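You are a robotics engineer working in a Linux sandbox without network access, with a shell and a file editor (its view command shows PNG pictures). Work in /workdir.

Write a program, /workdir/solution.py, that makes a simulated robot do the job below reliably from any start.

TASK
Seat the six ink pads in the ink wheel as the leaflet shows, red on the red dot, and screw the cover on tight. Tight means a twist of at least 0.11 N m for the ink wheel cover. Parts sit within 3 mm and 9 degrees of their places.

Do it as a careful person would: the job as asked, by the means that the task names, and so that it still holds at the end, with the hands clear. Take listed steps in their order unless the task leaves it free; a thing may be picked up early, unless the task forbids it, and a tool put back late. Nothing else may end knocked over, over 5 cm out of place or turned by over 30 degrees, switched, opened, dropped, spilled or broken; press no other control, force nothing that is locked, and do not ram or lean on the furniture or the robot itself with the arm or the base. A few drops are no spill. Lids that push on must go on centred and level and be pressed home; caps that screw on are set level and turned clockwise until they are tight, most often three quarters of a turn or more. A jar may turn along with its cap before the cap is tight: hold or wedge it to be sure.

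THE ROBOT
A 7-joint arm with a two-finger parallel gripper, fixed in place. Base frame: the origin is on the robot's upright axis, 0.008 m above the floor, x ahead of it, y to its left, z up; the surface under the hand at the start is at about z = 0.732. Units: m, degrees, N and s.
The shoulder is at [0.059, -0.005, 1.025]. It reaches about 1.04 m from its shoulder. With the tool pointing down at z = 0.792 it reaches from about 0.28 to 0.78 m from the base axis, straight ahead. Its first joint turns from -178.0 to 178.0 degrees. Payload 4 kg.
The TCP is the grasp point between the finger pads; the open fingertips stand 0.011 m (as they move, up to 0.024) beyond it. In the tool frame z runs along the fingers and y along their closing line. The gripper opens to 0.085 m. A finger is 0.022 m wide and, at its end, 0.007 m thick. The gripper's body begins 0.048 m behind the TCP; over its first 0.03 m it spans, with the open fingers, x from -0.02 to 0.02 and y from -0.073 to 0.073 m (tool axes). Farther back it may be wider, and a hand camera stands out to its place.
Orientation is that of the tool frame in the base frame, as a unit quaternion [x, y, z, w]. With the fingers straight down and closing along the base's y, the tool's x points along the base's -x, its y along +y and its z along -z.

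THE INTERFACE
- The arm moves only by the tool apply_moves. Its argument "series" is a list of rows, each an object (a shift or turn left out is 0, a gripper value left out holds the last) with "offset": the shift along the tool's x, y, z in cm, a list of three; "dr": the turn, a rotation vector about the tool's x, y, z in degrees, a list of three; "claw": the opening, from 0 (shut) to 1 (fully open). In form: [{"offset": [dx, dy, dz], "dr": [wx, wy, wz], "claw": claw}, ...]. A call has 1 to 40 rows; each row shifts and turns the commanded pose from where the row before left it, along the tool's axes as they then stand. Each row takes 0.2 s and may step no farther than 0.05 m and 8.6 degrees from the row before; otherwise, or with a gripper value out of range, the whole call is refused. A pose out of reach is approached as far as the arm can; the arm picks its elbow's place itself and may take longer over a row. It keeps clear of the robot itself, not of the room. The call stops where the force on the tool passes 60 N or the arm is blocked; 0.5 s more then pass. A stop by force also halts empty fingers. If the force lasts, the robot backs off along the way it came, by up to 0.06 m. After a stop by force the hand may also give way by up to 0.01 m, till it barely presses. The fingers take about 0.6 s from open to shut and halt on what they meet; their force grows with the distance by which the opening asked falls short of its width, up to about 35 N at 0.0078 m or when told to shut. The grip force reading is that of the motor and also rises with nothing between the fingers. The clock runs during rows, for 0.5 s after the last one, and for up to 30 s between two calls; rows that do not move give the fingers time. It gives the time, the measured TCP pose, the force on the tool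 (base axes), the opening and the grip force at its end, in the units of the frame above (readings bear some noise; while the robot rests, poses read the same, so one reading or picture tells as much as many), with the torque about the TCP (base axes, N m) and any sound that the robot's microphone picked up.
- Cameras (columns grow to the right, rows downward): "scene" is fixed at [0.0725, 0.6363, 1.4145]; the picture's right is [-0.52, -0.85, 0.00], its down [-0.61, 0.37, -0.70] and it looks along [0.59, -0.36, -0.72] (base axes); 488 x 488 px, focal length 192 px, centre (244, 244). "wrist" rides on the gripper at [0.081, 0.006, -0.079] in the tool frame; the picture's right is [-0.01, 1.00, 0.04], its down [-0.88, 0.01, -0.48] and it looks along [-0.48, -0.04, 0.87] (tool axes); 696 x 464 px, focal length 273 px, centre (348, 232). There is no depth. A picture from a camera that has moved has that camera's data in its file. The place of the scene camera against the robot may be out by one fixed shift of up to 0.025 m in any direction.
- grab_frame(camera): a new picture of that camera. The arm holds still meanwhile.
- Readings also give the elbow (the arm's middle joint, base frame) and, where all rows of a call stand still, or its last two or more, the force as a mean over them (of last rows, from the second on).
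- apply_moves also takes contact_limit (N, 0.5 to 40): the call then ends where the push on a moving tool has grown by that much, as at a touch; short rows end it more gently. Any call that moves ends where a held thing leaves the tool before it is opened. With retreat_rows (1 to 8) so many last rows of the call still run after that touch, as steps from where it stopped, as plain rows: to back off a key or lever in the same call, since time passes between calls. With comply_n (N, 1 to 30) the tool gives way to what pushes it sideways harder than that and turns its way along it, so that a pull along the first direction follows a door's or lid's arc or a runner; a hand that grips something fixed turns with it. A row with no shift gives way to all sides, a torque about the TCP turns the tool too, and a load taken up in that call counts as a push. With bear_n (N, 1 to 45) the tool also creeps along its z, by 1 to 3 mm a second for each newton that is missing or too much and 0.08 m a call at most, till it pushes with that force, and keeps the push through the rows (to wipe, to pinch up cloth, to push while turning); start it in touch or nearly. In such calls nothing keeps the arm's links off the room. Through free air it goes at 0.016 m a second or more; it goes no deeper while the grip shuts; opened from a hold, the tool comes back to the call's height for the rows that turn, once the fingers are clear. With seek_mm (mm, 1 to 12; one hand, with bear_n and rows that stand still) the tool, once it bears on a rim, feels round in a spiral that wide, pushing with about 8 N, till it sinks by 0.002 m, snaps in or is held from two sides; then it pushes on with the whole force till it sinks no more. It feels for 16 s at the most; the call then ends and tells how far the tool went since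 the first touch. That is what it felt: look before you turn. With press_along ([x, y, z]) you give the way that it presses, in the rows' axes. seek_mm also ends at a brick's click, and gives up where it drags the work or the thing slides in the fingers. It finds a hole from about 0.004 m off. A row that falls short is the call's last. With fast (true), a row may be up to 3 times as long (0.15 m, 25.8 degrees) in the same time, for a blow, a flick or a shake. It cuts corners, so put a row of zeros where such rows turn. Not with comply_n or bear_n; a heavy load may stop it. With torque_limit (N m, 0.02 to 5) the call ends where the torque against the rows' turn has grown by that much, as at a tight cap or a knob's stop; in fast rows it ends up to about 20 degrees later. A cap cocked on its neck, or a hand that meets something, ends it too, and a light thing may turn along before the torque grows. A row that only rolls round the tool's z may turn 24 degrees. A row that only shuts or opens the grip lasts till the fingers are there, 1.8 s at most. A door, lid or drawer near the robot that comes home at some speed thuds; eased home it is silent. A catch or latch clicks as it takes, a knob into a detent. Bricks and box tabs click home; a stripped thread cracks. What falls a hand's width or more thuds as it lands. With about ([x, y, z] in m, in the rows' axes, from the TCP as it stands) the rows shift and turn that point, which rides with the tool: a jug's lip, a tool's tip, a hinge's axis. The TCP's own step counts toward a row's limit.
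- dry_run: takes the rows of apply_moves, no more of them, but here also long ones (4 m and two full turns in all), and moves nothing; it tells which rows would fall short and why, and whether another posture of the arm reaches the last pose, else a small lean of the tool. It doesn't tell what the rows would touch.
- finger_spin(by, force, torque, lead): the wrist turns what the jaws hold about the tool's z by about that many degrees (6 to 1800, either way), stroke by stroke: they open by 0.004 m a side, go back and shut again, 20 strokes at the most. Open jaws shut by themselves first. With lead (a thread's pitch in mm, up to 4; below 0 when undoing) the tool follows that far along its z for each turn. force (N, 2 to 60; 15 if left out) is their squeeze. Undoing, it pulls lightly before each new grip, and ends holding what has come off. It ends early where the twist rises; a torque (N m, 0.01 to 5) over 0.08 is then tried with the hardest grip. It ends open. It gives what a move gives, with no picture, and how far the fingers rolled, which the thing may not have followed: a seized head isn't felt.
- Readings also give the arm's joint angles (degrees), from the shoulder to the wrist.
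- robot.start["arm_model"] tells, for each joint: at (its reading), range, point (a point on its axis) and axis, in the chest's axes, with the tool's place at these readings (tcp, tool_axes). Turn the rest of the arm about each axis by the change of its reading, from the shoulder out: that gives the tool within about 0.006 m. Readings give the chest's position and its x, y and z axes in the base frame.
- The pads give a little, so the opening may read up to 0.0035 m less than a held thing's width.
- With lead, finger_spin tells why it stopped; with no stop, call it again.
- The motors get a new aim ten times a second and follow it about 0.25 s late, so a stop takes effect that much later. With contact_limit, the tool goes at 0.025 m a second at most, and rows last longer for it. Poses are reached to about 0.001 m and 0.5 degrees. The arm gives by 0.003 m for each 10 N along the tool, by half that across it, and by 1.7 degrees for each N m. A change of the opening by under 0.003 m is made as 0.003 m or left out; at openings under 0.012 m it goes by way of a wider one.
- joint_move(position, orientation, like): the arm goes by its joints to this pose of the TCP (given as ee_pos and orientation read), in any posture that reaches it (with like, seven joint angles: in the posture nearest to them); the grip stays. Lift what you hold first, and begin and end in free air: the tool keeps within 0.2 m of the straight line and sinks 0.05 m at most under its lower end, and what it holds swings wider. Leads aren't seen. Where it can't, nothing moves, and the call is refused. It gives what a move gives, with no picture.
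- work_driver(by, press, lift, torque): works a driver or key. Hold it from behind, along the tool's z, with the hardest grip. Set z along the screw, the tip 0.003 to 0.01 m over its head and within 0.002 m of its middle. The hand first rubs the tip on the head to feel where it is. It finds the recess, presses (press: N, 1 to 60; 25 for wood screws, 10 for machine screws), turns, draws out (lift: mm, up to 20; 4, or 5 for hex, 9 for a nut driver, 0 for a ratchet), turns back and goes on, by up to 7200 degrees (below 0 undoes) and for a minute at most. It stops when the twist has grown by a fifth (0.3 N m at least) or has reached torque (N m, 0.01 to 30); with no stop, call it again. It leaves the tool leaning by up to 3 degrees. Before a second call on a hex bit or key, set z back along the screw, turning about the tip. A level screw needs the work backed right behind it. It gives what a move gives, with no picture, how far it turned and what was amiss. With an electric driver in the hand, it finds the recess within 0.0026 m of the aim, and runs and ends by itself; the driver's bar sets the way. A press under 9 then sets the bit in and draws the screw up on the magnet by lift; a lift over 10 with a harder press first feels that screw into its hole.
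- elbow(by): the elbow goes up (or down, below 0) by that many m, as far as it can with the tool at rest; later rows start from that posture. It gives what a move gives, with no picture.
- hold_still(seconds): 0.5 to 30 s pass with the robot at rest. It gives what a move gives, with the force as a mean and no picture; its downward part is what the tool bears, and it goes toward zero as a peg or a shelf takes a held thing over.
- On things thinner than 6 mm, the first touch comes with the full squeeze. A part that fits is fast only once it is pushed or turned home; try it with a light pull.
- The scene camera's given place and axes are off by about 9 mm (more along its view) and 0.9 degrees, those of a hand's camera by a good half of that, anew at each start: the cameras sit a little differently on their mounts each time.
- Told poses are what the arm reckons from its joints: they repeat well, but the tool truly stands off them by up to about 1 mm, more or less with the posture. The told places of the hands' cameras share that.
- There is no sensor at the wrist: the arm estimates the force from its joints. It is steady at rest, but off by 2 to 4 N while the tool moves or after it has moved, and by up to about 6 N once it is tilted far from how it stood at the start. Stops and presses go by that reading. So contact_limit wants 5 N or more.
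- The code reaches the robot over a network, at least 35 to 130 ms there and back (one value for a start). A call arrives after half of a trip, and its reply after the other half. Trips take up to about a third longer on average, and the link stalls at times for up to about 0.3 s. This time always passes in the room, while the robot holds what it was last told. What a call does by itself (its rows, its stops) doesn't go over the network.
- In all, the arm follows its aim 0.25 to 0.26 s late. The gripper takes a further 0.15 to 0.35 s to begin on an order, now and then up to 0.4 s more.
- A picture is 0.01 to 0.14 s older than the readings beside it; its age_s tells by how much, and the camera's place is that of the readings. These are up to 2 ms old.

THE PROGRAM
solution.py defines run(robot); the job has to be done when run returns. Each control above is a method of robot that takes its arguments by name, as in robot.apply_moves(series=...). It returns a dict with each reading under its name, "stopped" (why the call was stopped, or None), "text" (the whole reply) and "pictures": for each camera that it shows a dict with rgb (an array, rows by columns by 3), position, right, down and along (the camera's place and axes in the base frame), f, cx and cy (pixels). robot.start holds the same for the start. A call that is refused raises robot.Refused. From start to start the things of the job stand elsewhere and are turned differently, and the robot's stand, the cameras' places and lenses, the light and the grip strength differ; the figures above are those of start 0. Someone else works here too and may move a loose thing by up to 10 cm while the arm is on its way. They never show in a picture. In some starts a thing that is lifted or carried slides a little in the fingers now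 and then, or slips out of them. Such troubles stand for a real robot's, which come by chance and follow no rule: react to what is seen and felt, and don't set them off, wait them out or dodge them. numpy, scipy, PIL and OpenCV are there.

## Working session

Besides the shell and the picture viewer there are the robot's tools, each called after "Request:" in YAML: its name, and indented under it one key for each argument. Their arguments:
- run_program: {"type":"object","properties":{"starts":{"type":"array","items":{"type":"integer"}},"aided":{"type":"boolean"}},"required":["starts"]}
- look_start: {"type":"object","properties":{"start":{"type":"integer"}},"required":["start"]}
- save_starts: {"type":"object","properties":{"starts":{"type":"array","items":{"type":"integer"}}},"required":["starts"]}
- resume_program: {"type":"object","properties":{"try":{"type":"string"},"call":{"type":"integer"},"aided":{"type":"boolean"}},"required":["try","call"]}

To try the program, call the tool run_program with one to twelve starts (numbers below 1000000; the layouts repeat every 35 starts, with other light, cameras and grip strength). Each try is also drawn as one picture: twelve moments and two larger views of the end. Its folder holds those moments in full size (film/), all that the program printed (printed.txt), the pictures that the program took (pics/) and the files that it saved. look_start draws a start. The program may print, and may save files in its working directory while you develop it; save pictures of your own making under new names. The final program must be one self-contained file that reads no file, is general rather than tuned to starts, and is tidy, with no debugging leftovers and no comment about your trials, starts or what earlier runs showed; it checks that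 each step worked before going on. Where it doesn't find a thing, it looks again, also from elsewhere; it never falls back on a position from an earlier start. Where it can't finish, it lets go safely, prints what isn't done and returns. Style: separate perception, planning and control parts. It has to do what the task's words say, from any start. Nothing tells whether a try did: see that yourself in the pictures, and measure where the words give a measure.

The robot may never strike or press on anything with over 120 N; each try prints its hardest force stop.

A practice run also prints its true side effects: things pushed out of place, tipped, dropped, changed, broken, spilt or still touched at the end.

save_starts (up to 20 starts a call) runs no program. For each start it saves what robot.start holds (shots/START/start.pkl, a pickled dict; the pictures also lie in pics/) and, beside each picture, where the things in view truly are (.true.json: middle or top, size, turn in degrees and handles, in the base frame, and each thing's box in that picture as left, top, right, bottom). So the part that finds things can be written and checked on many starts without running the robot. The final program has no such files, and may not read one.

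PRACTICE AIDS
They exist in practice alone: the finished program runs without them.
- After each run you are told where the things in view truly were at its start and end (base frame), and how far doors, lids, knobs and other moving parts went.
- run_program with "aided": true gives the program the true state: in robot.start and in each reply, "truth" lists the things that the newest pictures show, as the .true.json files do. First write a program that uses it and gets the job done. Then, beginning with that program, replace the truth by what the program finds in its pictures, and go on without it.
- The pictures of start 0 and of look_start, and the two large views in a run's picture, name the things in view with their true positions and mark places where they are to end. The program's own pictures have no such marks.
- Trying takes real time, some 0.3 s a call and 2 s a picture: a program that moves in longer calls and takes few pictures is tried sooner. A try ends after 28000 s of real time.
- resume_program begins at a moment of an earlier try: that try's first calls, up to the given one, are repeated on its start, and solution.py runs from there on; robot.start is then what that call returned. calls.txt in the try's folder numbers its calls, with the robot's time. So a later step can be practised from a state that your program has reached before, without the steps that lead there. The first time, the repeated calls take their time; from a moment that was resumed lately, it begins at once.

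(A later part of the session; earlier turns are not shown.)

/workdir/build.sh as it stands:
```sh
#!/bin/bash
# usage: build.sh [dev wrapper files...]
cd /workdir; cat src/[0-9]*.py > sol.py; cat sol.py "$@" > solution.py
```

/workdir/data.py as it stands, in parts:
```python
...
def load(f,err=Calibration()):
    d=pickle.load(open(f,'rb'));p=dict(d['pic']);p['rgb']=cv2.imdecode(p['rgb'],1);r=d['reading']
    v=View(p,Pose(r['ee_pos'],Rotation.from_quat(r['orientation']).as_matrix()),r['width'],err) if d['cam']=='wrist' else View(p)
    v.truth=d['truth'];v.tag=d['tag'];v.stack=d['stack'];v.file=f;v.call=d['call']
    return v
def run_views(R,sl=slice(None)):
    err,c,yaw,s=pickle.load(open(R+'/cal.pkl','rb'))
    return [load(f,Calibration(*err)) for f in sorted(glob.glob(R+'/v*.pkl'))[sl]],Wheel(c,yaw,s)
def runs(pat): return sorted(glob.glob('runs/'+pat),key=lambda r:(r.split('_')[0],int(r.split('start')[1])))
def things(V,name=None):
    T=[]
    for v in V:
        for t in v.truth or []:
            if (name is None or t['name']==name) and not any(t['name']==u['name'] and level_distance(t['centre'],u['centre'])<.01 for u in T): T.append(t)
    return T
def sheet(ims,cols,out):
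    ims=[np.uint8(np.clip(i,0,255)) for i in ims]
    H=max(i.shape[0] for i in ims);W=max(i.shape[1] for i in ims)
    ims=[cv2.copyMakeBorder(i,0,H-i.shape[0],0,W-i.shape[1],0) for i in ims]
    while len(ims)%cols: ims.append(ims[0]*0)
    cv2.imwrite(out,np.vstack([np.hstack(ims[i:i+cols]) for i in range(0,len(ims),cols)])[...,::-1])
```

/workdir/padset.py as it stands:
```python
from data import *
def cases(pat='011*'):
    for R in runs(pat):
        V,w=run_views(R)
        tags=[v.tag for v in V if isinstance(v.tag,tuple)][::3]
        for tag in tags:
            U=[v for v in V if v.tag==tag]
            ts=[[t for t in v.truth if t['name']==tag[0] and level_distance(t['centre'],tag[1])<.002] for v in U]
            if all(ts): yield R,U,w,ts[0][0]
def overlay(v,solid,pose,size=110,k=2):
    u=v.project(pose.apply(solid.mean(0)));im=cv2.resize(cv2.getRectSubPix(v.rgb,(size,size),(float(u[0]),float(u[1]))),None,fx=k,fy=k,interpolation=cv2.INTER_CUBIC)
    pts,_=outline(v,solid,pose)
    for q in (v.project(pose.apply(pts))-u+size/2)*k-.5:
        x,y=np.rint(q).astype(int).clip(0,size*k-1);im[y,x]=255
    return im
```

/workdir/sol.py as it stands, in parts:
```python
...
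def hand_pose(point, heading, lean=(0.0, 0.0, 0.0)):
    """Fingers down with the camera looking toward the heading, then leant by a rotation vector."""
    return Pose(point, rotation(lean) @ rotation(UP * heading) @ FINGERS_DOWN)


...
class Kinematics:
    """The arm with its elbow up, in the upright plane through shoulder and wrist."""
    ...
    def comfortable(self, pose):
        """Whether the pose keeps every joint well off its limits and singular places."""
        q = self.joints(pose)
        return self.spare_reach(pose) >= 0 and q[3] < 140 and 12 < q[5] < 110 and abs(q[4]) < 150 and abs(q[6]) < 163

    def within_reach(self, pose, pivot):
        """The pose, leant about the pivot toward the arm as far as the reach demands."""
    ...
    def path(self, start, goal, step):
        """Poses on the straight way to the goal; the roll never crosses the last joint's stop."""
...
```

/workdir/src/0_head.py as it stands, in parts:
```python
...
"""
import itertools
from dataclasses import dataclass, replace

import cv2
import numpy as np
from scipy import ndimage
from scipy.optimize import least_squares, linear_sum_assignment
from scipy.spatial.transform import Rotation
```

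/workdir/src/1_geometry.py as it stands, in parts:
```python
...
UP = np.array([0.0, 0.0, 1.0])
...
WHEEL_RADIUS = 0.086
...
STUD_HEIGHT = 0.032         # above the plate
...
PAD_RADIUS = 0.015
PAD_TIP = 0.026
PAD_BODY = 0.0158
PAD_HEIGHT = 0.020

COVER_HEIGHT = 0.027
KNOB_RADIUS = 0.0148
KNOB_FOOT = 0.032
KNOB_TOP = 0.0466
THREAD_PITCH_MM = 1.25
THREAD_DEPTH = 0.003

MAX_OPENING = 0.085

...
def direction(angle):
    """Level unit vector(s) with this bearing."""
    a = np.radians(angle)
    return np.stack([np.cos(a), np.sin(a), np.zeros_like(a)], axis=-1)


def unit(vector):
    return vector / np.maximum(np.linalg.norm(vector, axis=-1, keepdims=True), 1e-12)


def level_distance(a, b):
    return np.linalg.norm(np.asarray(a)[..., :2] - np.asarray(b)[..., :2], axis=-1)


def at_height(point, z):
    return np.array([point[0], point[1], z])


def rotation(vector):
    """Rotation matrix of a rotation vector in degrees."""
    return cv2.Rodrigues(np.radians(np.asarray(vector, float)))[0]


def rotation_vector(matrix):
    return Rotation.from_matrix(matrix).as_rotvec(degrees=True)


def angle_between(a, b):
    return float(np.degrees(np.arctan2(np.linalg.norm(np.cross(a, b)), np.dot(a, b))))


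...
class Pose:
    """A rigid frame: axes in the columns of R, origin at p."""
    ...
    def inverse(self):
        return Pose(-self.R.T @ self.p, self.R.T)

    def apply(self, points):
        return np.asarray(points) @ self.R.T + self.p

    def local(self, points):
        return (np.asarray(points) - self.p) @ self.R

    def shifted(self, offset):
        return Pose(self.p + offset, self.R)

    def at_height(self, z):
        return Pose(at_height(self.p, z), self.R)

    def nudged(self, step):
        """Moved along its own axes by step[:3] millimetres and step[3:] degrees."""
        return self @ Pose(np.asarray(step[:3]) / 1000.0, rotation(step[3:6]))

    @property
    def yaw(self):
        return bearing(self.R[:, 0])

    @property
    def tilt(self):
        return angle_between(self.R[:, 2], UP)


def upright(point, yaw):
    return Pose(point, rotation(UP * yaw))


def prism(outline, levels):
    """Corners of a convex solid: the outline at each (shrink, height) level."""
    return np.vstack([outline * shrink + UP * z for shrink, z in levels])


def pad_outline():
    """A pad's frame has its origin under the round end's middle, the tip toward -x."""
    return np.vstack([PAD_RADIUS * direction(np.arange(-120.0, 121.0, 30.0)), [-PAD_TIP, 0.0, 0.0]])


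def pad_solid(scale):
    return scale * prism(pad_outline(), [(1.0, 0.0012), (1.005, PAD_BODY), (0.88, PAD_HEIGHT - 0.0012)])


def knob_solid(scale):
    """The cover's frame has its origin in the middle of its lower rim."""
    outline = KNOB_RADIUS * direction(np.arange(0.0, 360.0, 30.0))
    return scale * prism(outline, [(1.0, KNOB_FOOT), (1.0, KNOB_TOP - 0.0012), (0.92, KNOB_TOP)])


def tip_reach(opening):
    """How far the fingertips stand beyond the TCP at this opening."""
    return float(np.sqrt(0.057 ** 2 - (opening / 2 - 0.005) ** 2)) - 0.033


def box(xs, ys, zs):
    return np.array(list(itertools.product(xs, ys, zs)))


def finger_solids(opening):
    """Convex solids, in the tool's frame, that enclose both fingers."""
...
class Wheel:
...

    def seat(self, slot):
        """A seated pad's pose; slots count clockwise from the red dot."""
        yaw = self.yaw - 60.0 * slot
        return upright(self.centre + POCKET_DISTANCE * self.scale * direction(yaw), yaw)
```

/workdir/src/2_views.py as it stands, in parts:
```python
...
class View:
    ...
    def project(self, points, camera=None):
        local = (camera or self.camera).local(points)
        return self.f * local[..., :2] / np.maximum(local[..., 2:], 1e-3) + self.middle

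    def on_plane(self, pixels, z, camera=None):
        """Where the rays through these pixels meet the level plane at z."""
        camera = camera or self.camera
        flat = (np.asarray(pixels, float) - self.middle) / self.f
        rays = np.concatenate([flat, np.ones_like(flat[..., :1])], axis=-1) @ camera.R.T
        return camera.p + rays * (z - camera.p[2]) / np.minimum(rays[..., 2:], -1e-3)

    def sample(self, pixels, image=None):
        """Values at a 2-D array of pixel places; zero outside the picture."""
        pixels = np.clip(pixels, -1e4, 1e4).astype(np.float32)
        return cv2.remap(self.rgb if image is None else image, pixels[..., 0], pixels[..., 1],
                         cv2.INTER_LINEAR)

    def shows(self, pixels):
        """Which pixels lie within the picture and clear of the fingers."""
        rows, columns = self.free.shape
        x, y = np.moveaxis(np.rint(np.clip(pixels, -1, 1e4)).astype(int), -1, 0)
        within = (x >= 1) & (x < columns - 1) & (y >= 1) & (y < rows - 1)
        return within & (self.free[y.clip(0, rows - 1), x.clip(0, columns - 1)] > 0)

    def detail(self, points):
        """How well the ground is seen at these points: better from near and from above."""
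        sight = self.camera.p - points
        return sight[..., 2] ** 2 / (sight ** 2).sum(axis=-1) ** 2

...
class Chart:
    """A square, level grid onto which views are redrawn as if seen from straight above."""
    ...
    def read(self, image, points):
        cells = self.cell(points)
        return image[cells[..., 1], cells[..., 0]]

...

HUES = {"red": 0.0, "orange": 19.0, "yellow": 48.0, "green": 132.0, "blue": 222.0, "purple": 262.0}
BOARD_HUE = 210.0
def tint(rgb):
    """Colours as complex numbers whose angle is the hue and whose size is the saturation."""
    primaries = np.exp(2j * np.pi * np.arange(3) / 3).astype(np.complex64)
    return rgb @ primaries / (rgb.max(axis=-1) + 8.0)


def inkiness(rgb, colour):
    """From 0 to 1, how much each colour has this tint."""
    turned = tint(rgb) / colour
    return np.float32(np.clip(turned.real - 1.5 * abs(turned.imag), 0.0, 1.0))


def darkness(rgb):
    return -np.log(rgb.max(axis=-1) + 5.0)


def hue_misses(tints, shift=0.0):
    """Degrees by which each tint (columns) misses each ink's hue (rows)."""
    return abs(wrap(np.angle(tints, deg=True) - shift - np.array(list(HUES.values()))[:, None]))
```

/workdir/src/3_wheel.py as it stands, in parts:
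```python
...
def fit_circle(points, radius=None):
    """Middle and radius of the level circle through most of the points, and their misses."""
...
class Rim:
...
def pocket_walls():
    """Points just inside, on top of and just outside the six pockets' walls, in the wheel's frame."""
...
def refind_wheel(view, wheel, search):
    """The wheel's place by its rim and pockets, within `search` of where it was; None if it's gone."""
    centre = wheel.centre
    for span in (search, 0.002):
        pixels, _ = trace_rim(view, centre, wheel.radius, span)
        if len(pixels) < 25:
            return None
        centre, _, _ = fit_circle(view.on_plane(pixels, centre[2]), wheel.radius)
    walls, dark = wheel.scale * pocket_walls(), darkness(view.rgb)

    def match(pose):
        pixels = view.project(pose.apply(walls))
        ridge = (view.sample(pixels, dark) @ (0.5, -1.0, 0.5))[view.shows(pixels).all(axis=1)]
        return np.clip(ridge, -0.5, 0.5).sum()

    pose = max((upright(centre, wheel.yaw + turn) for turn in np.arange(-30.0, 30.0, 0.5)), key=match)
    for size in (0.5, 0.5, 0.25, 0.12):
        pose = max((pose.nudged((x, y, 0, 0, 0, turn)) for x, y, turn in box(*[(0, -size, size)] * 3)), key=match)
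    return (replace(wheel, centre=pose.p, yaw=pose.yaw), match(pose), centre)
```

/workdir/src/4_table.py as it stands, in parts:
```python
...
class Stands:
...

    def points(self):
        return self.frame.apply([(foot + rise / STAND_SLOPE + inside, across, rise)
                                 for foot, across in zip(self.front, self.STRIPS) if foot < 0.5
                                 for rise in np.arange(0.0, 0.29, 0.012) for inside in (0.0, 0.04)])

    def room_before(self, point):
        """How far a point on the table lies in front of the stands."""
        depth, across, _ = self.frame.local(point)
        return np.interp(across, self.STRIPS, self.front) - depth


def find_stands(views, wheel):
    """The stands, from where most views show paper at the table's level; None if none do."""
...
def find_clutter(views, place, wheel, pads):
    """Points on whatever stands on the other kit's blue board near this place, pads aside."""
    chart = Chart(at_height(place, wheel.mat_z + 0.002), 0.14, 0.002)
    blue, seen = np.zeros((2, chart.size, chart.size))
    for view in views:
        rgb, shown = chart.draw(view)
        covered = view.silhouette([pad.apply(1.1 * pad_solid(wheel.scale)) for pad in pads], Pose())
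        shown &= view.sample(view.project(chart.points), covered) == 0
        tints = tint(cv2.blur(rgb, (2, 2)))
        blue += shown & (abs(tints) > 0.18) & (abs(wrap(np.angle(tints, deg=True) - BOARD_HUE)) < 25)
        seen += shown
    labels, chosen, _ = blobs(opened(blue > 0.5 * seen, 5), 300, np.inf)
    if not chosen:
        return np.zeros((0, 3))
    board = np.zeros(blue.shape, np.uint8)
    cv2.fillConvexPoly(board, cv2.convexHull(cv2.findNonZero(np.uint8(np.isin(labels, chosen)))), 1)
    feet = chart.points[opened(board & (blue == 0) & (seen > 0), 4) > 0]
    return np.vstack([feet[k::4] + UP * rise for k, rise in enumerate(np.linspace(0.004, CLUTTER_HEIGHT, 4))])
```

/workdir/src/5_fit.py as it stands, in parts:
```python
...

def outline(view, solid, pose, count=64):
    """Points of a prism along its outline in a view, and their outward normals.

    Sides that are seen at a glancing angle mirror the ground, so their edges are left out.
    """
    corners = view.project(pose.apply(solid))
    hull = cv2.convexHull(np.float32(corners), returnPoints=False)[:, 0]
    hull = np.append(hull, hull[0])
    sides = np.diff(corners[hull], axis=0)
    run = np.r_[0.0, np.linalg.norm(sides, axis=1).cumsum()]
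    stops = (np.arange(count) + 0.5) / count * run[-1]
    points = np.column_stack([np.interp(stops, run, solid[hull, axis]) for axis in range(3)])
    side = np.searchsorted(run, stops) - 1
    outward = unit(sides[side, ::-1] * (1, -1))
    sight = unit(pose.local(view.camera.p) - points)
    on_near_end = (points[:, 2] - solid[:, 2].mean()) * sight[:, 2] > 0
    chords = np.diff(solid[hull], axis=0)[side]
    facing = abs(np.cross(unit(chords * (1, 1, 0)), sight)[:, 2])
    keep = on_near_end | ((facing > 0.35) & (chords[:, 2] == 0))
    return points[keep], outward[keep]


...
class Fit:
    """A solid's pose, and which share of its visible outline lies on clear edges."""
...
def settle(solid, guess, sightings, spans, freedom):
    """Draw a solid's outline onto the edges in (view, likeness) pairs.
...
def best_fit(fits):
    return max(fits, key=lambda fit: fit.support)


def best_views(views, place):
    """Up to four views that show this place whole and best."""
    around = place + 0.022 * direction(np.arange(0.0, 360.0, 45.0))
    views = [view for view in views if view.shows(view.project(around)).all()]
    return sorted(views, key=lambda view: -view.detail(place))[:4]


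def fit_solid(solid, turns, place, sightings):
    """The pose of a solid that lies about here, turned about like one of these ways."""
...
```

View /workdir/pics/a.png

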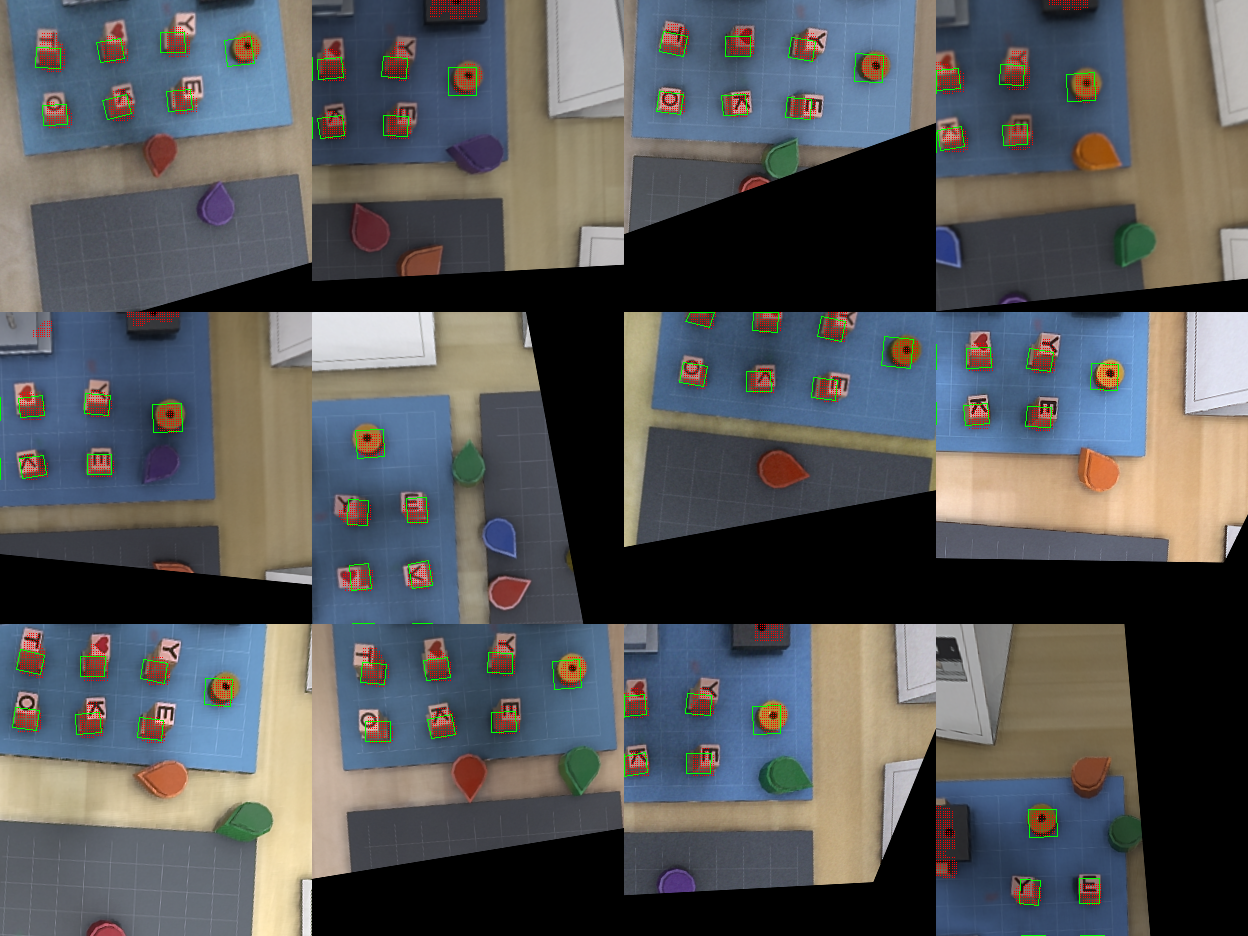

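```bash
cd /workdir && python - <<'E'
p='src/3_wheel.py';s=open(p).read()
old=s[s.index("    def match(pose):"):]
s=s.replace(old,'''    def match(yaw):
        pixels = view.project(upright(centre, yaw).apply(walls))
        ridge = (view.sample(pixels, dark) @ (0.5, -1.0, 0.5))[view.shows(pixels).all(axis=1)]
        return np.clip(ridge, -0.3, 0.3).sum()

    yaw = max(wheel.yaw + np.arange(-30.0, 30.0, 0.25), key=match)
    return replace(wheel, centre=centre, yaw=yaw)


''').replace("""        centre, _, _ = fit_circle(view.on_plane(pixels, centre[2]), wheel.radius)
""","""        centre, _, misses = fit_circle(view.on_plane(pixels, centre[2]), wheel.radius)
    if (abs(misses) < 0.0006).sum() < max(25, 0.6 * len(misses)):
        return None
""");open(p,'w').write(s)
p='src/4_table.py';s=open(p).read()
s=s.replace("(blue == 0) & (seen > 0)","(blue < 0.12 * seen)");open(p,'w').write(s)
p='src/2_views.py';s=open(p).read()
s=s.replace('"orange": 19.0, "yellow": 48.0, "green": 132.0, "blue": 222.0, "purple": 262.0','"orange": 21.0, "yellow": 49.0, "green": 132.0, "blue": 225.0, "purple": 263.0');open(p,'w').write(s)
p='src/0_head.py';s=open(p).read()
s=s.replace("import itertools\nfrom dataclasses import dataclass, replace\n","import itertools\nfrom collections import Counter\nfrom dataclasses import dataclass, field, replace\nfrom functools import cached_property, lru_cache\n").replace("from scipy.spatial.transform","from scipy.spatial import ConvexHull\nfrom scipy.spatial.transform");open(p,'w').write(s)
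p='src/4_table.py';s=open(p).read()
s=s.replace("    def points(self):","    @cached_property\n    def points(self):");open(p,'w').write(s)
p='src/1_geometry.py';s=open(p).read()
s=s.replace('''def unit(''','''def circle(radius, count):
    return radius * direction(np.arange(count) * 360.0 / count)


def unit(''').replace("PAD_HEIGHT = 0.020\n","PAD_HEIGHT = 0.020\nPAD_MIDDLE = np.array([-0.002, 0.0, 0.010])\n").replace("KNOB_TOP = 0.0466\n","KNOB_TOP = 0.0466\nKNOB_MIDDLE = np.array([0.0, 0.0, 0.039])\n")
s=s.replace("KNOB_RADIUS * direction(np.arange(0.0, 360.0, 30.0))","circle(KNOB_RADIUS, 12)")
s=s.replace('''    def seat(self''','''    @property
    def levels(self):
        """The heights at which a thing can lie flat."""
        return self.table_z, self.mat_z, self.centre[2]

    def seat(self''')
open(p,'w').write(s)

p='src/5_fit.py';s=open(p).read()
s=s[:s.index("def best_views")]+'''def fit_solid(solid, guesses, sightings, levels):
    """The pose of a solid from rough poses of its middle; it likely lies flat at one of the levels."""
    middle = Pose((solid.min(axis=0) + solid.max(axis=0)) / 2 * UP)
    centred = solid - middle.p
    rough = sorted((settle(centred, guess, sightings, (9, 6, 4, 2), (9, 9, 5, 3, 3, 30)) for guess in guesses),
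                   key=lambda fit: -fit.support)
    fit = best_fit(settle(centred, fit.pose, sightings, (4, 3, 2, 1, 1), (5, 5, 5, 15, 15, 15)) for fit in rough[:2])
    heights = np.array(levels) + middle.p[2]
    flat = best_fit(settle(centred, upright(at_height(fit.pose.p, z), fit.pose.yaw), sightings, (3, 2, 1, 1), SLIDING)
                    for z in heights)
    near = fit.pose.tilt < 7 and np.linalg.norm(fit.pose.p - flat.pose.p) < 0.0018
    if near or flat.support > fit.support - 0.09:
        fit = Fit(flat.pose, max(flat.support, fit.support))
    return Fit(fit.pose @ middle.inverse(), fit.support)


def best_views(views, place):
    """Up to four views that show this place whole and best."""
    views = [view for view in views if view.shows(view.project(place + circle(0.018, 8))).all()]
    return sorted(views, key=lambda view: -view.detail(place))[:4]


def candidates(spotter, views, charts, stands):
    """What a spotter finds before the stands, best first, as (place, feature, views of it)."""
    spots = sorted((found for chart in charts for found in spotter(views, chart)), key=lambda found: -found[0])
    for _, place, feature in spots:
        shown = best_views(views, place)
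        if stands.room_before(place) > 0 and len(shown) >= 2:
            yield place, feature, shown


def find_pads(views, charts, wheel, stands):
    """The pads on the charts as (fit, tint)."""
    solid, pads = pad_solid(wheel.scale), []
    for place, colour, shown in itertools.islice(candidates(spot_inks, views, charts, stands), 16 * len(charts)):
        if hue_misses([colour]).min() > 25 or any(level_distance(place, fit.pose.p) < 0.024 for fit, _ in pads):
            continue
        sightings = [(view, inkiness(view.rgb, colour)) for view in shown]
        fit = fit_solid(solid, [upright(place, yaw) for yaw in range(0, 360, 45)], sightings, wheel.levels)
        if fit.support > 0.66 and fit.pose.apply(solid)[:, 2].min() > wheel.table_z - 0.004:
            face = fit.pose.apply(Chart(wheel.scale * PAD_BODY * UP, 0.006, 0.001).points)
            pads.append((fit, np.mean([tint(view.sample(view.project(face))).mean() for view in shown])))
    return pads


def learn_inks(pads):
    """The tint of each ink under this light, if these pads include all six; otherwise None.

    The light shifts all hues alike, and by as much as red differs from orange.
    """
    if len(pads) < len(HUES):
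        return None
    tolerance = np.array([8.0, 8.0, 8.0, 22.0, 14.0, 14.0])[:, None]
    doubt = np.array([10.0 * (1.0 - fit.support) for fit, _ in pads])
    matches = []
    for shift in range(-18, 19, 2):
        misses = hue_misses([colour for _, colour in pads], shift) / tolerance
        costs = misses ** 2 + doubt
        inks, chosen = linear_sum_assignment(costs)
        if misses[inks, chosen].max() < 1.0:
            matches.append((costs[inks, chosen].sum(), list(chosen)))
    return {ink: pads[k][1] for ink, k in zip(HUES, min(matches)[1])} if matches else None


def name_pads(pads, tints):
    """For each ink among these pads, the pose of its best-fitting one."""
    named = {}
    for fit, colour in sorted(pads, key=lambda pad: pad[0].support):
        miss, ink = min((abs(np.angle(colour / known, deg=True)), ink) for ink, known in tints.items())
        if miss < 20 and abs(colour) > 0.6 * abs(tints[ink]):
            named[ink] = fit.pose
    return named


def find_cover(views, charts, wheel, stands):
    """The clear cover's pose, by its black knob, or None."""
    for place, _, shown in itertools.islice(candidates(spot_dark, views, charts, stands), 6 * len(charts)):
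        sightings = [(view, darkness(view.rgb)) for view in shown]
        fit = fit_solid(knob_solid(wheel.scale), [upright(place, yaw) for yaw in (0, 10, 20)], sightings, wheel.levels)
        if fit.support > 0.76:
            return fit.pose
    return None


'''
s=s.replace("def outline(","SLIDING = (5, 5, 0.04, 0.001, 0.001, 15)    # the freedom of a thing that lies flat at a known height\n\n\ndef outline(")
open(p,'w').write(s)
E
cat > src/7_planning.py <<'E'
@dataclass
class Scene:
    """What is known of the table."""
    wheel: Wheel = None
    stands: Stands = None
    order: tuple = None
    tints: dict = None
    pads: dict = field(default_factory=dict)
    cover: Pose = None
    clutter: np.ndarray = field(default_factory=lambda: np.zeros((0, 3)))

    def seat(self, ink):
        return self.wheel.seat(self.order.index(ink))

    def is_seated(self, ink):
        miss = self.seat(ink).inverse() @ self.pads[ink]
        return (np.linalg.norm(miss.apply(PAD_MIDDLE) - PAD_MIDDLE) < 0.0022
                and np.linalg.norm(rotation_vector(miss.R)) < 6.5)

    def obstacles(self, without=None):
        """Points on all that stands on the table, but for one ink's pad or the cover."""
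        scale = self.wheel.scale
        rings = np.vstack([circle(WHEEL_RADIUS * share, int(120 * share)) for share in (1.0, 0.8, 0.6, 0.4)])
        post = prism(circle(0.006, 8), [(1.0, 0.012), (1.0, 0.022), (0.5, STUD_HEIGHT)])
        wheel = np.vstack([rings, post, pocket_walls()[:, 1]])
        parts = [self.clutter, upright(self.wheel.centre, self.wheel.yaw).apply(scale * wheel)]
        corners = pad_outline()
        edge = np.vstack([corners + share * (np.roll(corners, 1, axis=0) - corners) for share in (0.0, 0.33, 0.67)])
        pad = scale * prism(edge, [(1.0, 0.0), (1.0, 0.008), (1.0, PAD_BODY), (0.88, PAD_HEIGHT)])
        parts += [pose.apply(pad) for ink, pose in self.pads.items() if ink != without]
        if self.cover and without != "cover":
            parts.append(self.cover.apply(np.vstack([scale * (rings + COVER_HEIGHT * UP), knob_solid(scale)])))
        if self.stands:
            parts.append(self.stands.points - 0.008 * self.stands.frame.R[:, 0])
        return np.vstack(parts)


@lru_cache(maxsize=None)
def hand_faces(opening_mm):
    """The bounding planes of each convex part of the hand, the wrist and the cameras."""
    solids = finger_solids(opening_mm / 1000) + [
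        box((-0.02, 0.02), (-0.073, 0.073), (-0.09, -0.048)),
        box((-0.08, 0.112), (-0.047, 0.047), (-0.17, -0.06)),
        prism(circle(0.05, 8), [(1.0, -0.08), (1.0, -0.36)])]
    return [np.unique(ConvexHull(solid).equations.round(6), axis=0) for solid in solids]


def clearance(pose, opening, obstacles):
    """The least distance from the hand to the obstacle points, up to 0.03."""
    points = pose.local(obstacles)
    points = points[(abs(points - (0.016, 0.0, -0.16)) < (0.13, 0.11, 0.22)).all(axis=1)]
    return min((faces[:, :3] @ points.T + faces[:, 3:]).max(axis=0).min(initial=0.03)
               for faces in hand_faces(round(1000 * opening)))


def lowest_finger(pose, opening):
    return pose.apply(np.vstack(finger_solids(opening)))[:, 2].min()


@dataclass
class Grip:
    """A way to hold a thing: the tool's pose in the thing's frame before and after the fingers shut.

    The two differ where the fingers come in askew and set the thing straight as they shut.
    """
    reach: Pose
    hold: Pose
    width: float
    cost: float

    @property
    def opening(self):
        return self.width + 0.010


def make_grip(heading, pitch, askew, width, tips_z, cost):
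    """A grip across a thing's axis, pitched about the closing line, the fingers' lowest edge at tips_z."""
    contact = Pose((-0.005 * np.clip(pitch / 20, -1, 1), 0.0, tip_reach(width) - 0.004)).inverse()
    turned = hand_pose((0.0, 0.0, 0.0), heading).nudged((0, 0, 0, 0, pitch, 0))
    turned = turned.shifted(UP * (tips_z - lowest_finger(turned @ contact, width)))
    return Grip(turned.nudged((0, 0, 0, askew, 0, 0)) @ contact, turned @ contact, width,
                cost + abs(pitch) / 20 + abs(askew) / 4)


def pad_grips(scale, tips_z):
    """Grips on two parallel faces are best; those on a long side or end to end serve at need."""
    ways = ([(heading, 0.0291, 0.0) for heading in (15, -15, 165, -165)]
            + [(heading, 0.0299, 1.5) for heading in (35, -35, 145, -145)]
            + [(heading, PAD_RADIUS + PAD_TIP, 4.0) for heading in (90, -90)])
    for (heading, width, cost), pitch, askew in itertools.product(ways, range(-50, 51, 5), (0, -6, 6, -12, 12)):
        grip = make_grip(heading, pitch, askew, scale * width, tips_z, cost)
        shift = scale * np.array([(PAD_RADIUS - PAD_TIP) / 2 * (abs(heading) == 90), 0.0, 0.0])
        yield replace(grip, reach=grip.reach.shifted(shift), hold=grip.hold.shifted(shift))


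def knob_grips(scale):
    width = 2 * KNOB_RADIUS * scale * np.cos(np.radians(15))
    return [make_grip(heading, pitch, 0, width, scale * COVER_HEIGHT + 0.0035, 0.0)
            for heading in range(15, 360, 30) for pitch in range(-45, 46, 5)]


class Planner:
    """Chooses poses and paths that the arm can take without touching anything."""

    def __init__(self, kinematics, scene):
        self.kinematics, self.scene = kinematics, scene

    def vantage(self, place, roll, height, ahead, aside=0.0, tilt=0.0, lean=0.0):
        """A pose that looks at a place; tilted sideways and leant toward the arm about that place."""
        heading, azimuth = self.kinematics.heading(place, roll), self.kinematics.azimuth(place)
        pose = hand_pose(UP * height + ahead * direction(heading) + aside * direction(heading + 90.0), heading)
        turn = rotation(tilt * direction(azimuth) + lean * direction(azimuth - 90.0))
        return self.kinematics.within_reach(Pose(place, turn) @ pose, place)

    def usable(self, poses, opening):
        obstacles = self.scene.obstacles()
        return [pose for pose in poses
                if self.kinematics.comfortable(pose) and clearance(pose, opening, obstacles) > 0.01]

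    def overview(self, turn):
        """Poses high over the table round the wheel; each turn brings others."""
        shoulder, centre = self.kinematics.shoulder, self.scene.wheel.centre
        rounds = [[(20, 0.10, 150), (0, 0.06, 150), (-22, 0.08, 150), (-30, 0.10, 90), (-15, 0.20, 45)],
                  [(-40, 0.12, 140), (-20, 0.04, 100), (-25, 0.22, 60), (-5, 0.10, 0), (15, 0.20, -45),
                   (25, 0.06, -100), (5, 0.04, -140), (-15, 0.08, -150)]]
        poses = []
        for swung, nearer, roll in rounds[turn % 2]:
            outward = direction(self.kinematics.azimuth(centre) + swung * (1 + 0.2 * (turn // 2 % 3)))
            place = at_height(shoulder + (level_distance(centre, shoulder) - nearer) * outward, centre[2])
            poses.append(self.vantage(place, roll, 0.2, 0.04))
        return self.usable(poses, 0.0)

    def close_ups(self, place, opening, start):
        """Three poses that show a place from near and from sides as different as there is room for."""
        height = max(0.075, self.scene.wheel.mat_z + 0.09 - place[2])
        poses = self.usable([self.vantage(place, roll, height, ahead, lean=lean) for roll in range(-150, 151, 30)
                             for ahead, lean in ((-0.035, 0), (0.02, 0), (0.03, 20), (0.03, -15))], opening)
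        if len(poses) < 3:
            return poses
        sights = unit(np.array([pose.apply(CAMERA_IN_TOOL) for pose in poses]) - place)
        triples = np.array(list(itertools.combinations(range(len(poses)), 3)))
        a, b, c = sights[triples.T]
        leans = np.array([angle_between(pose.R[:, 2], -UP) for pose in poses])
        chosen = [poses[k] for k in triples[(abs(np.cross(b - a, c - a)[:, 2]) - 0.004 * leans[triples].sum(axis=1)).argmax()]]
        first, last = (abs(self.kinematics.roll(pose) - self.kinematics.roll(start)) for pose in chosen[::2])
        return chosen if first < last else chosen[::-1]

    def route(self, start, goal, opening, step):
        """A path between two poses in free air, which backs off the stands and rises as it has to."""
        obstacles = self.scene.obstacles(without=self.scene.held)
        away = 0.4 * UP - self.scene.stands.frame.R[:, 0] if self.scene.stands else UP
        wanted = min(0.008, clearance(start, opening, obstacles), clearance(goal, opening, obstacles)) - 0.001
        routes = []
        for detour in (0.0, 0.04, 0.08, 0.12, 0.17):
            stops = [start, start.shifted(detour * away), goal.shifted(detour * away), goal] if detour else [start, goal]
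            poses = [pose for a, b in zip(stops, stops[1:]) for pose in self.kinematics.path(a, b, step)]
            room = min(clearance(pose, opening, obstacles) for pose in poses)
            if room >= wanted:
                return poses
            routes.append((room, poses))
        return max(routes, key=lambda route: route[0])[1]

    def strain(self, pose, opening, obstacles):
        """What it costs to come down to this pose; infinite where it can't be done."""
        above = pose.shifted(0.06 * UP)
        if (not self.kinematics.comfortable(pose) or not self.kinematics.comfortable(above) or pose.R[2, 2] > -0.55
                or lowest_finger(pose, opening) < self.scene.wheel.table_z + 0.002):
            return np.inf
        room = min(clearance(stop, opening, obstacles) for stop in (pose, pose.shifted(0.015 * UP)))
        return (max(0.0, 0.006 - room) / 0.003) ** 2 + max(0.0, abs(self.kinematics.roll(pose)) - 130) / 30

    def transfer(self, name, grips, source, targets):
        """The cheapest (cost, grip, target) that takes a thing from its pose to one of the targets."""
        obstacles = self.scene.obstacles(without=name)
        best = np.inf, None, None
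        for grip in sorted(grips, key=lambda grip: grip.cost):
            if grip.cost >= best[0]:
                break
            cost = grip.cost + self.strain(source @ grip.reach, grip.opening, obstacles)
            for target in targets if cost < best[0] else ():
                total = cost + self.strain(target @ grip.hold, grip.opening, obstacles)
                if total < best[0]:
                    best = total, grip, target
        return best


E
sed -i 's/^MAX_OPENING = 0.085/MAX_OPENING = 0.085\nCAMERA_IN_TOOL = (0.081, 0.006, -0.079)/' src/1_geometry.py; sed -i 's/^    cover: Pose = None/    cover: Pose = None\n    held: str = None/' src/7_planning.py; ./build.sh
cat > t.py <<'E'
from padset import *
import time
np.set_printoptions(precision=2)
kin=Kinematics(pickle.load(open('shots/0/start.pkl','rb')))
for R in runs('01[01]*'):
    V,w=run_views(R,slice(0,13 if '011' in R else 8));t0=time.time()
    st=find_stands(V,w);P=find_pads(V,[Chart(at_height(w.centre,w.mat_z+.009),.5,.003)],w,st);T=learn_inks(P)
    cv=find_cover(V,[Chart(at_height(w.centre,w.mat_z+.035*w.scale),.5,.003)],w,st)
    if not T: print(R,'no inks',len(P));continue
    sc=Scene(w,st,tuple(HUES),T,name_pads(P,T),cv);pl=Planner(kin,sc);t1=time.time();out=[]
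    tr=things(V,'petal ink pad');err=max(min(level_distance(t['centre'],p.apply((-.0055,0,.01))) for t in tr) for p in sc.pads.values())
    for ink in HUES:
        c,g,_=pl.transfer(ink,pad_grips(w.scale,.0075),sc.pads[ink],[sc.seat(ink)])
        cu=pl.close_ups(sc.pads[ink].apply(PAD_MIDDLE),.06,V[-1].tool)
        out.append('%.1f/%.1f'%(c,g.cost if g else 0)+('' if len(cu)==3 else '!'));sc.pads[ink]=sc.seat(ink)
    if cv:
        c,g,_=pl.transfer('cover',knob_grips(w.scale),cv,[upright(w.centre,y) for y in range(0,360,30)]);out.append('C%.1f'%c)
    print(R[5:],len(P),'%.1f'%(1000*err),*out,'%.1f %.1f'%(t1-t0,time.time()-t1))
E
python t.py
```

```text
010_start1 6 2.8 1.2/0.2 1.2/0.2 1.2/0.2 2.0/1.0 1.2/0.2 1.2/0.2 C0.5 2.0 1.0
010_start2 6 3.7 1.0/0.2 3.5/2.8 1.0/0.2 1.0/0.2 1.0/0.2 1.0/0.2 C0.2 2.0 0.9
010_start4 6 2.9 1.0/0.2 2.7/1.8 1.0/0.2 1.0/0.2 1.0/0.2 1.2/0.2 C0.5 1.7 1.0
010_start6 6 2.1 1.0/0.2 1.0/0.2 1.0/0.2 1.1/0.2 1.0/0.2 1.0/0.2 C0.5 1.5 0.8
010_start7 6 2.8 1.2/0.2 1.2/0.2 1.2/0.2 2.0/0.2 1.2/0.2 1.2/0.2 C0.0 1.6 0.9
010_start9 6 2.9 1.2/0.2 1.2/0.2 1.2/0.2 1.7/0.2 1.2/0.2 4.2/3.2 1.7 1.0
010_start11 6 1.9 1.0/0.2 1.3/0.5 1.0/0.2 1.8/1.0 1.2/0.5 1.0/0.2 C0.0 2.1 0.9
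010_start13 6 1.4 1.3/0.2 1.4/0.5 1.3/0.2 1.3/0.2 5.0/4.2 1.3/0.2 C0.2 1.7 1.3
010_start16 6 2.7 1.3/0.2 1.3/0.2 1.3/0.2 1.3/0.2 1.3/0.2 1.3/0.2 C0.0 1.7 1.0
010_start17 7 1.4 1.3/0.2 1.3/0.2 1.9/0.2 1.3/0.2 2.5/0.2 1.3/0.2 2.1 1.1
runs/010_start23 no inks 5
010_start24 6 0.7 1.1/0.2 1.1/0.2 1.1/0.2 1.1/0.2 1.6/0.2 2.5/0.8 C0.2 2.1 1.0
011_start2 6 3.5 1.0/0.2 3.5/2.8 1.0/0.2 1.0/0.2 1.0/0.2 1.0/0.2 C0.2 3.6 1.0
011_start3 6 1.2 1.4/0.2 1.4/0.2 1.4/0.2 1.4/0.2 1.4/0.2 1.4/0.2 C0.0 3.0 1.0
011_start5 6 1.9 2.9/1.5 1.0/0.2 1.0/0.2 1.0/0.2 1.0/0.2 1.0/0.2 C0.2 3.1 1.0
011_start8 6 2.5 4.1/3.2 1.1/0.2 1.1/0.2 1.1/0.2 1.1/0.2 1.2/0.2 C1.0 2.8 1.0
011_start10 7 2.3 0.9/0.2 0.9/0.2 0.9/0.2 0.9/0.2 0.9/0.2 0.9/0.2 3.4 0.9
011_start12 6 1.4 1.1/0.2 1.1/0.2 1.1/0.2 1.1/0.2 1.1/0.2 1.1/0.2 C0.5 3.0 0.9
011_start14 6 1.5 2.0/0.2 2.4/1.2 1.3/0.2 1.8/0.2 1.3/0.2 1.3/0.2 C0.2 2.6 1.0
011_start15 6 1.4 2.2/1.2 1.1/0.2 1.1/0.2 1.1/0.2 1.1/0.2 1.1/0.2 C0.8 3.0 1.0
011_start18 6 1.0 1.3/0.2 1.3/0.2 1.3/0.2 1.3/0.2 1.3/0.2 1.3/0.2 C0.0 3.0 0.9
011_start19 6 1.2 1.2/0.2 2.7/1.5 1.2/0.2 1.2/0.2 1.2/0.2 1.2/0.2 C0.2 2.6 0.9
011_start20 6 1.1 3.3/1.8 1.2/0.2 1.2/0.2 1.2/0.2 1.2/0.2 1.2/0.2 C0.2 2.3 1.0
011_start21 6 1.1 1.1/0.2 1.0/0.2 1.0/0.2 1.0/0.2 1.4/0.8 1.2/0.2 3.1 0.8
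```

```bash
cd /workdir && sed -i 's/wheel = np.vstack(\[rings, post, pocket_walls()\[:, 1\]\])/wheel = np.vstack([rings, post])/' src/7_planning.py && ./build.sh && cat > t2.py <<'E'
from padset import *
np.set_printoptions(precision=2);ims=[]
for R in ['010_start9','010_start17','011_start10','011_start21']:
    V,w=run_views('runs/'+R,slice(0,13 if '011' in R else 8));st=find_stands(V,w);t=things(V,'ink wheel cover')[0]
    for place,_,shown in list(candidates(spot_dark,V,[Chart(at_height(w.centre,w.mat_z+.035*w.scale),.5,.003)],st))[:1]:
        fit = fit_solid(knob_solid(w.scale), [upright(place, yaw) for yaw in (0, 10, 20)], [(view, darkness(view.rgb)) for view in shown], w.levels)
        print(R,1000*(place-t['centre']),len(shown),fit.support,1000*(fit.pose.p-t['centre']),fit.pose.tilt,len(best_views(V,np.array(t['centre'])+.012*UP)))
        ims+=([overlay(v,knob_solid(w.scale),fit.pose,80,2) for v in shown]+[np.zeros((160,160,3))]*4)[:4]
V,w=run_views('runs/010_start23',slice(0,8));st=find_stands(V,w);T=things(V,'petal ink pad')
for place,col,shown in list(candidates(spot_inks,V,[Chart(at_height(w.centre,w.mat_z+.009),.5,.003)],st)):
    d=min(level_distance(t['centre'],place) for t in T)
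    if d>.03: continue
    fit = fit_solid(pad_solid(w.scale), [upright(place, yaw) for yaw in range(0,360,45)], [(view, inkiness(view.rgb,col)) for view in shown], w.levels)
    print(d,np.angle(col,deg=True),len(shown),fit.support,fit.pose.tilt,fit.pose.p[2]-w.table_z)
    if fit.support<.7: ims+=[overlay(v,pad_solid(w.scale),fit.pose,80,2) for v in shown]
sheet(ims,8,'pics/a.png')
E
python t2.py
```

```text
010_start9 [ -71.05 -503.15   12.76] 2 0.2852944669161191 [ -63.19 -498.47  -23.99] 8.386725911672044e-08 1
010_start17 [-518.     50.5    12.34] 2 0.27989119199715123 [-519.81   45.3   -11.74] 2.6610382015345804e-07 1
011_start10 [  21.14 -662.     10.69] 3 0.436487569375342 [  28.78 -679.29  -51.31] 13.736277938201612 1
011_start21 [-653.6   417.96   11.13] 2 0.5952551256048989 [-661.99  407.28  -25.41] 28.337471629249816 1
0.0012353919725447283 20.069369452980656 4 0.9280561172517339 1.5671254906136584e-06 0.006504657148423965
0.011023936353292853 0.7332215459043464 3 0.9492011404324652 3.301829382135583e-07 0.006494252969433512
0.00464057173817401 -133.92692196087597 2 0.9259366976341181 7.193902168948917 -0.005152891472984478
0.012124726608178347 49.33805658481556 4 0.9038799745488096 9.204033307304773 0.004122200284604971
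0.014823278783354037 -91.34980802185962 4 0.9127906600612594 3.4068966430599135e-07 0.0065025911564696726
0.0022730757661083437 132.12630911933877 2 0.7523153610783625 10.120037077402086 0.0016927531503752036
0.014932253199252144 -1.8711796351144097 3 0.9446451821111717 3.135137545788388e-07 0.00649355712722155
```

View /workdir/pics/a.png

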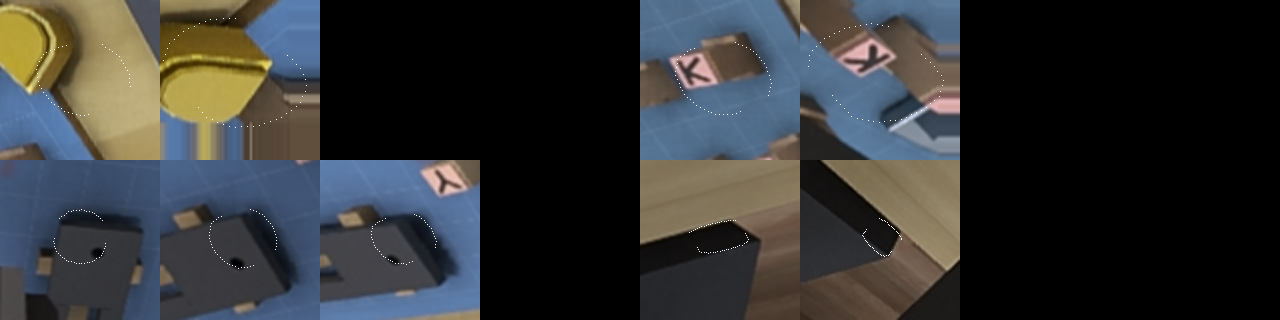

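```bash
cd /workdir && cat exp5.py exp6.py; head -c 2500 runs/009_start0/printed.txt; echo; head -c 2000 runs/008_start0/printed.txt; grep -m2 -A1 "grip" runs/011_start2/moves.txt | cut -c1-200
```

```text
def run(robot):
    a=Arm(robot)
    def tr(n):
        l=a.last
        T=robot.grab_frame(camera='scene')['truth']
        print(n,l['ee_pos'][2],l['wrist_torque'][2],l['force'][2],l['joint angles'][6],l.get('fingers rolled'),l['stopped'],[x for x in l['text'].split('\n') if 'sound' in x or 'hear' in x],[(t['centre'][2],t['yaw']) for t in T if t['name'] in('ink wheel base','ink wheel cover')])
    tr('start')
    for tq in (0.03,0.06,0.09,0.11,0.15,0.2,0.25,0.3,0.4,0.6):
        a.last=robot.finger_spin(by=200 if tq<0.05 else 40,force=30,torque=tq,lead=1.25);tr(tq)
def run(robot):
    a=Arm(robot)
    def tr(n,pic=True):
        l=a.last
        T=robot.grab_frame(camera='scene')['truth'] if pic else []
        print(n,l['ee_pos'][2],'Tz',l['wrist_torque'][2],'Fz',l['force'][2],'yaw %.1f'%np.degrees(np.arctan2(-a.R[1,0],-a.R[0,0])),l['width'],(l['stopped'] or '')[:40],[x for x in l['text'].split('\n') if 'sound' in x or 'hear' in x],[t['yaw'] for t in T if t['name'] in('ink wheel base','ink wheel cover')])
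    def do(rows,**k): a.last=robot.apply_moves(series=rows,**k)
    tr('start')
    do([{'dr':[0,0,-15]}]*10);do([{'claw':0}]);tr('grip')
    for i in range(17):
        do([{'dr':[0,0,2]}]*2);tr(i,i%3==1)
    for i in range(5):
        do([{}]*3+[{'dr':[0,0,1]}]*3,bear_n=15);tr('bear')
    do([{'dr':[0,0,-1]}]*3);tr('back')
    do([{'claw':0.55}]);tr('open')
start 0.8121 Tz 0.01 Fz 4.0 yaw 65.3 0.0445  [] [-95.0, -128.0]
grip 0.8123 Tz -0.17 Fz 1.3 yaw -144.8 0.0294  [] [-95.0, -128.0]
0 0.8122 Tz -0.18 Fz 0.1 yaw -148.6 0.0294  [] []
1 0.8122 Tz -0.04 Fz 0.6 yaw -152.6 0.0294  [] [-95.0, -136.0]
2 0.8123 Tz 0.04 Fz 1.0 yaw -156.8 0.0294  [] []
3 0.8123 Tz 0.03 Fz 1.2 yaw -160.7 0.0294  [] []
4 0.8123 Tz -0.1 Fz 2.8 yaw -164.8 0.0294  [] [-95.0, -148.0]
5 0.8123 Tz -0.13 Fz 2.3 yaw -168.6 0.0294  [] []
6 0.8123 Tz -0.04 Fz 1.2 yaw -172.5 0.0294  [] []
7 0.8123 Tz -0.02 Fz 0.5 yaw -176.6 0.0294  [] [-95.0, -160.0]
8 0.8123 Tz 0.01 Fz 3.5 yaw 179.5 0.0294  [] []
9 0.8123 Tz -0.07 Fz 3.8 yaw 175.6 0.0294  [] []
10 0.8123 Tz 0.04 Fz 2.3 yaw 171.5 0.0294  [] [-95.0, -172.0]
11 0.8124 Tz 0.53 Fz 2.7 yaw 168.3 0.0294  [] []
12 0.8125 Tz 0.41 Fz 2.3 yaw 164.4 0.0294  [] []
13 0.8129 Tz 0.63 Fz 2.9 yaw 160.4 0.0291  [] [-95.0, -173.0]
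14 0.813 Tz 0.66 Fz 3.8 yaw 156.6 0.0291  [] []
15 0.8131 Tz 0.55 Fz 4.0 yaw 152.2 0.0294  [] []
16 0.8132 Tz 0.55 Fz 3.8 yaw 148.4 0.0294  [] [-95.0, -173.0]
bear 0.813 Tz 0.38 Fz 15.5 yaw 144.8 0.0291  [] [-95.0, -174.0]
bear 0.813 Tz 0.53 Fz 15.0 yaw 142.6 0.0291  [] [-95.0, -174.0]
bear 0.8128 Tz 0.71 Fz 13.5 yaw 139.5 0.0291  [] [-95.0, -174.0]
bear 0.8127 Tz 0.78 Fz 13.9 yaw 136.5 0.0294  [] [-95.0, -174.0]
bear 0.8127 Tz 0.53 Fz 15.0 yaw 133.1 0.0294  [] [-95.0, -174.0]
back 0.8127 Tz -0.28 Fz 16.0 yaw 134.7 0.0294  [] [-95.0, -172.0]
open 0.8125 Tz -0.07 Fz 1.6 yaw 134.7 0.0464  [] [-95.0, -172.0]

start 0.8118 -0.09 2.3 -85.7 360.0 None [] [(0.761, -95.0), (0.777, 93.0)]
0.03 0.8128 -0.07 1.1 -16.8 101.0 the twist at the wrist rose to the torque asked for [] [(0.761, -95.0), (0.776, -8.0)]
0.06 0.8129 -0.18 0.6 -50.8 40.0 None [] [(0.761, -95.0), (0.776, -48.0)]
0.09 0.8128 -0.08 1.7 -85.2 40.0 None [] [(0.761, -95.0), (0.776, -88.0)]
0.11 0.8123 0.01 4.0 -119.2 40.0 None [] [(0.761, -95.0), (0.776, -128.0)]
0.15 0.8126 -0.06 2.9 -154.1 22.0 the twist at the wrist rose to the torque asked for [] [(0.761, -95.0), (0.776, -169.0)]
0.2 0.8131 -0.1 1.6 -113.7 2.0 the twist at the wrist rose to the torque asked for [] [(0.761, -95.0), (0.776, -172.0)]
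0.25 0.8133 -0.08 1.2 -117.2 2.0 the twist at the wrist rose to the torque asked for [] [(0.761, -98.0), (0.776, -174.0)]
0.3 0.8133 -0.11 2.7 -125.5 2.0 the twist at the wrist rose to the torque asked for [] [(0.761, -108.0), (0.776, 177.0)]
0.4 0.8138 0.02 2.7 -155.1 21.0 the twist at the wrist rose to the torque asked for [] [(0.761, -140.0), (0.776, 144.0)]
0.6 0.8151 0.09 0.7 -127.8 27.0 the twist at the wrist rose to the torque asked for [] [(0.761, -163.0), (0.776, 119.0)]
1 apply_ {'series': 1} t 2.1 [0.4588, -0.0353, 1.0585] F [-0.1, 0.0, -0.1] Tz -0.02 w 0.0 q [122, -44, 80, 91, 44, 96, 140]  grip
2 joint_ {} t 8.0 [0.4758, 0.0592, 1.0573] F [0.5, -0.3, 1.7] Tz 0.0 w 0.0 q [8, 16, 0, 86, 0, 79, 135]  straighten
--
33 apply_ {'series': 1} t 55.9 [0.5194, -0.2169, 0.9577] F [2.2, 1.5, 1.1] Tz -0.15 w 0.0508 q [-19, 31, 10, 81, -6, 68, 99]  grip
34 apply_ {'series': 10} t 58.5 [0.6156, -0.1848, 0.8273] F [0.3, 0.5, 1.3] Tz -0.09 w 0.0508 q [-21, 49, -5, 72, 4, 58, 147]  follow<move
```

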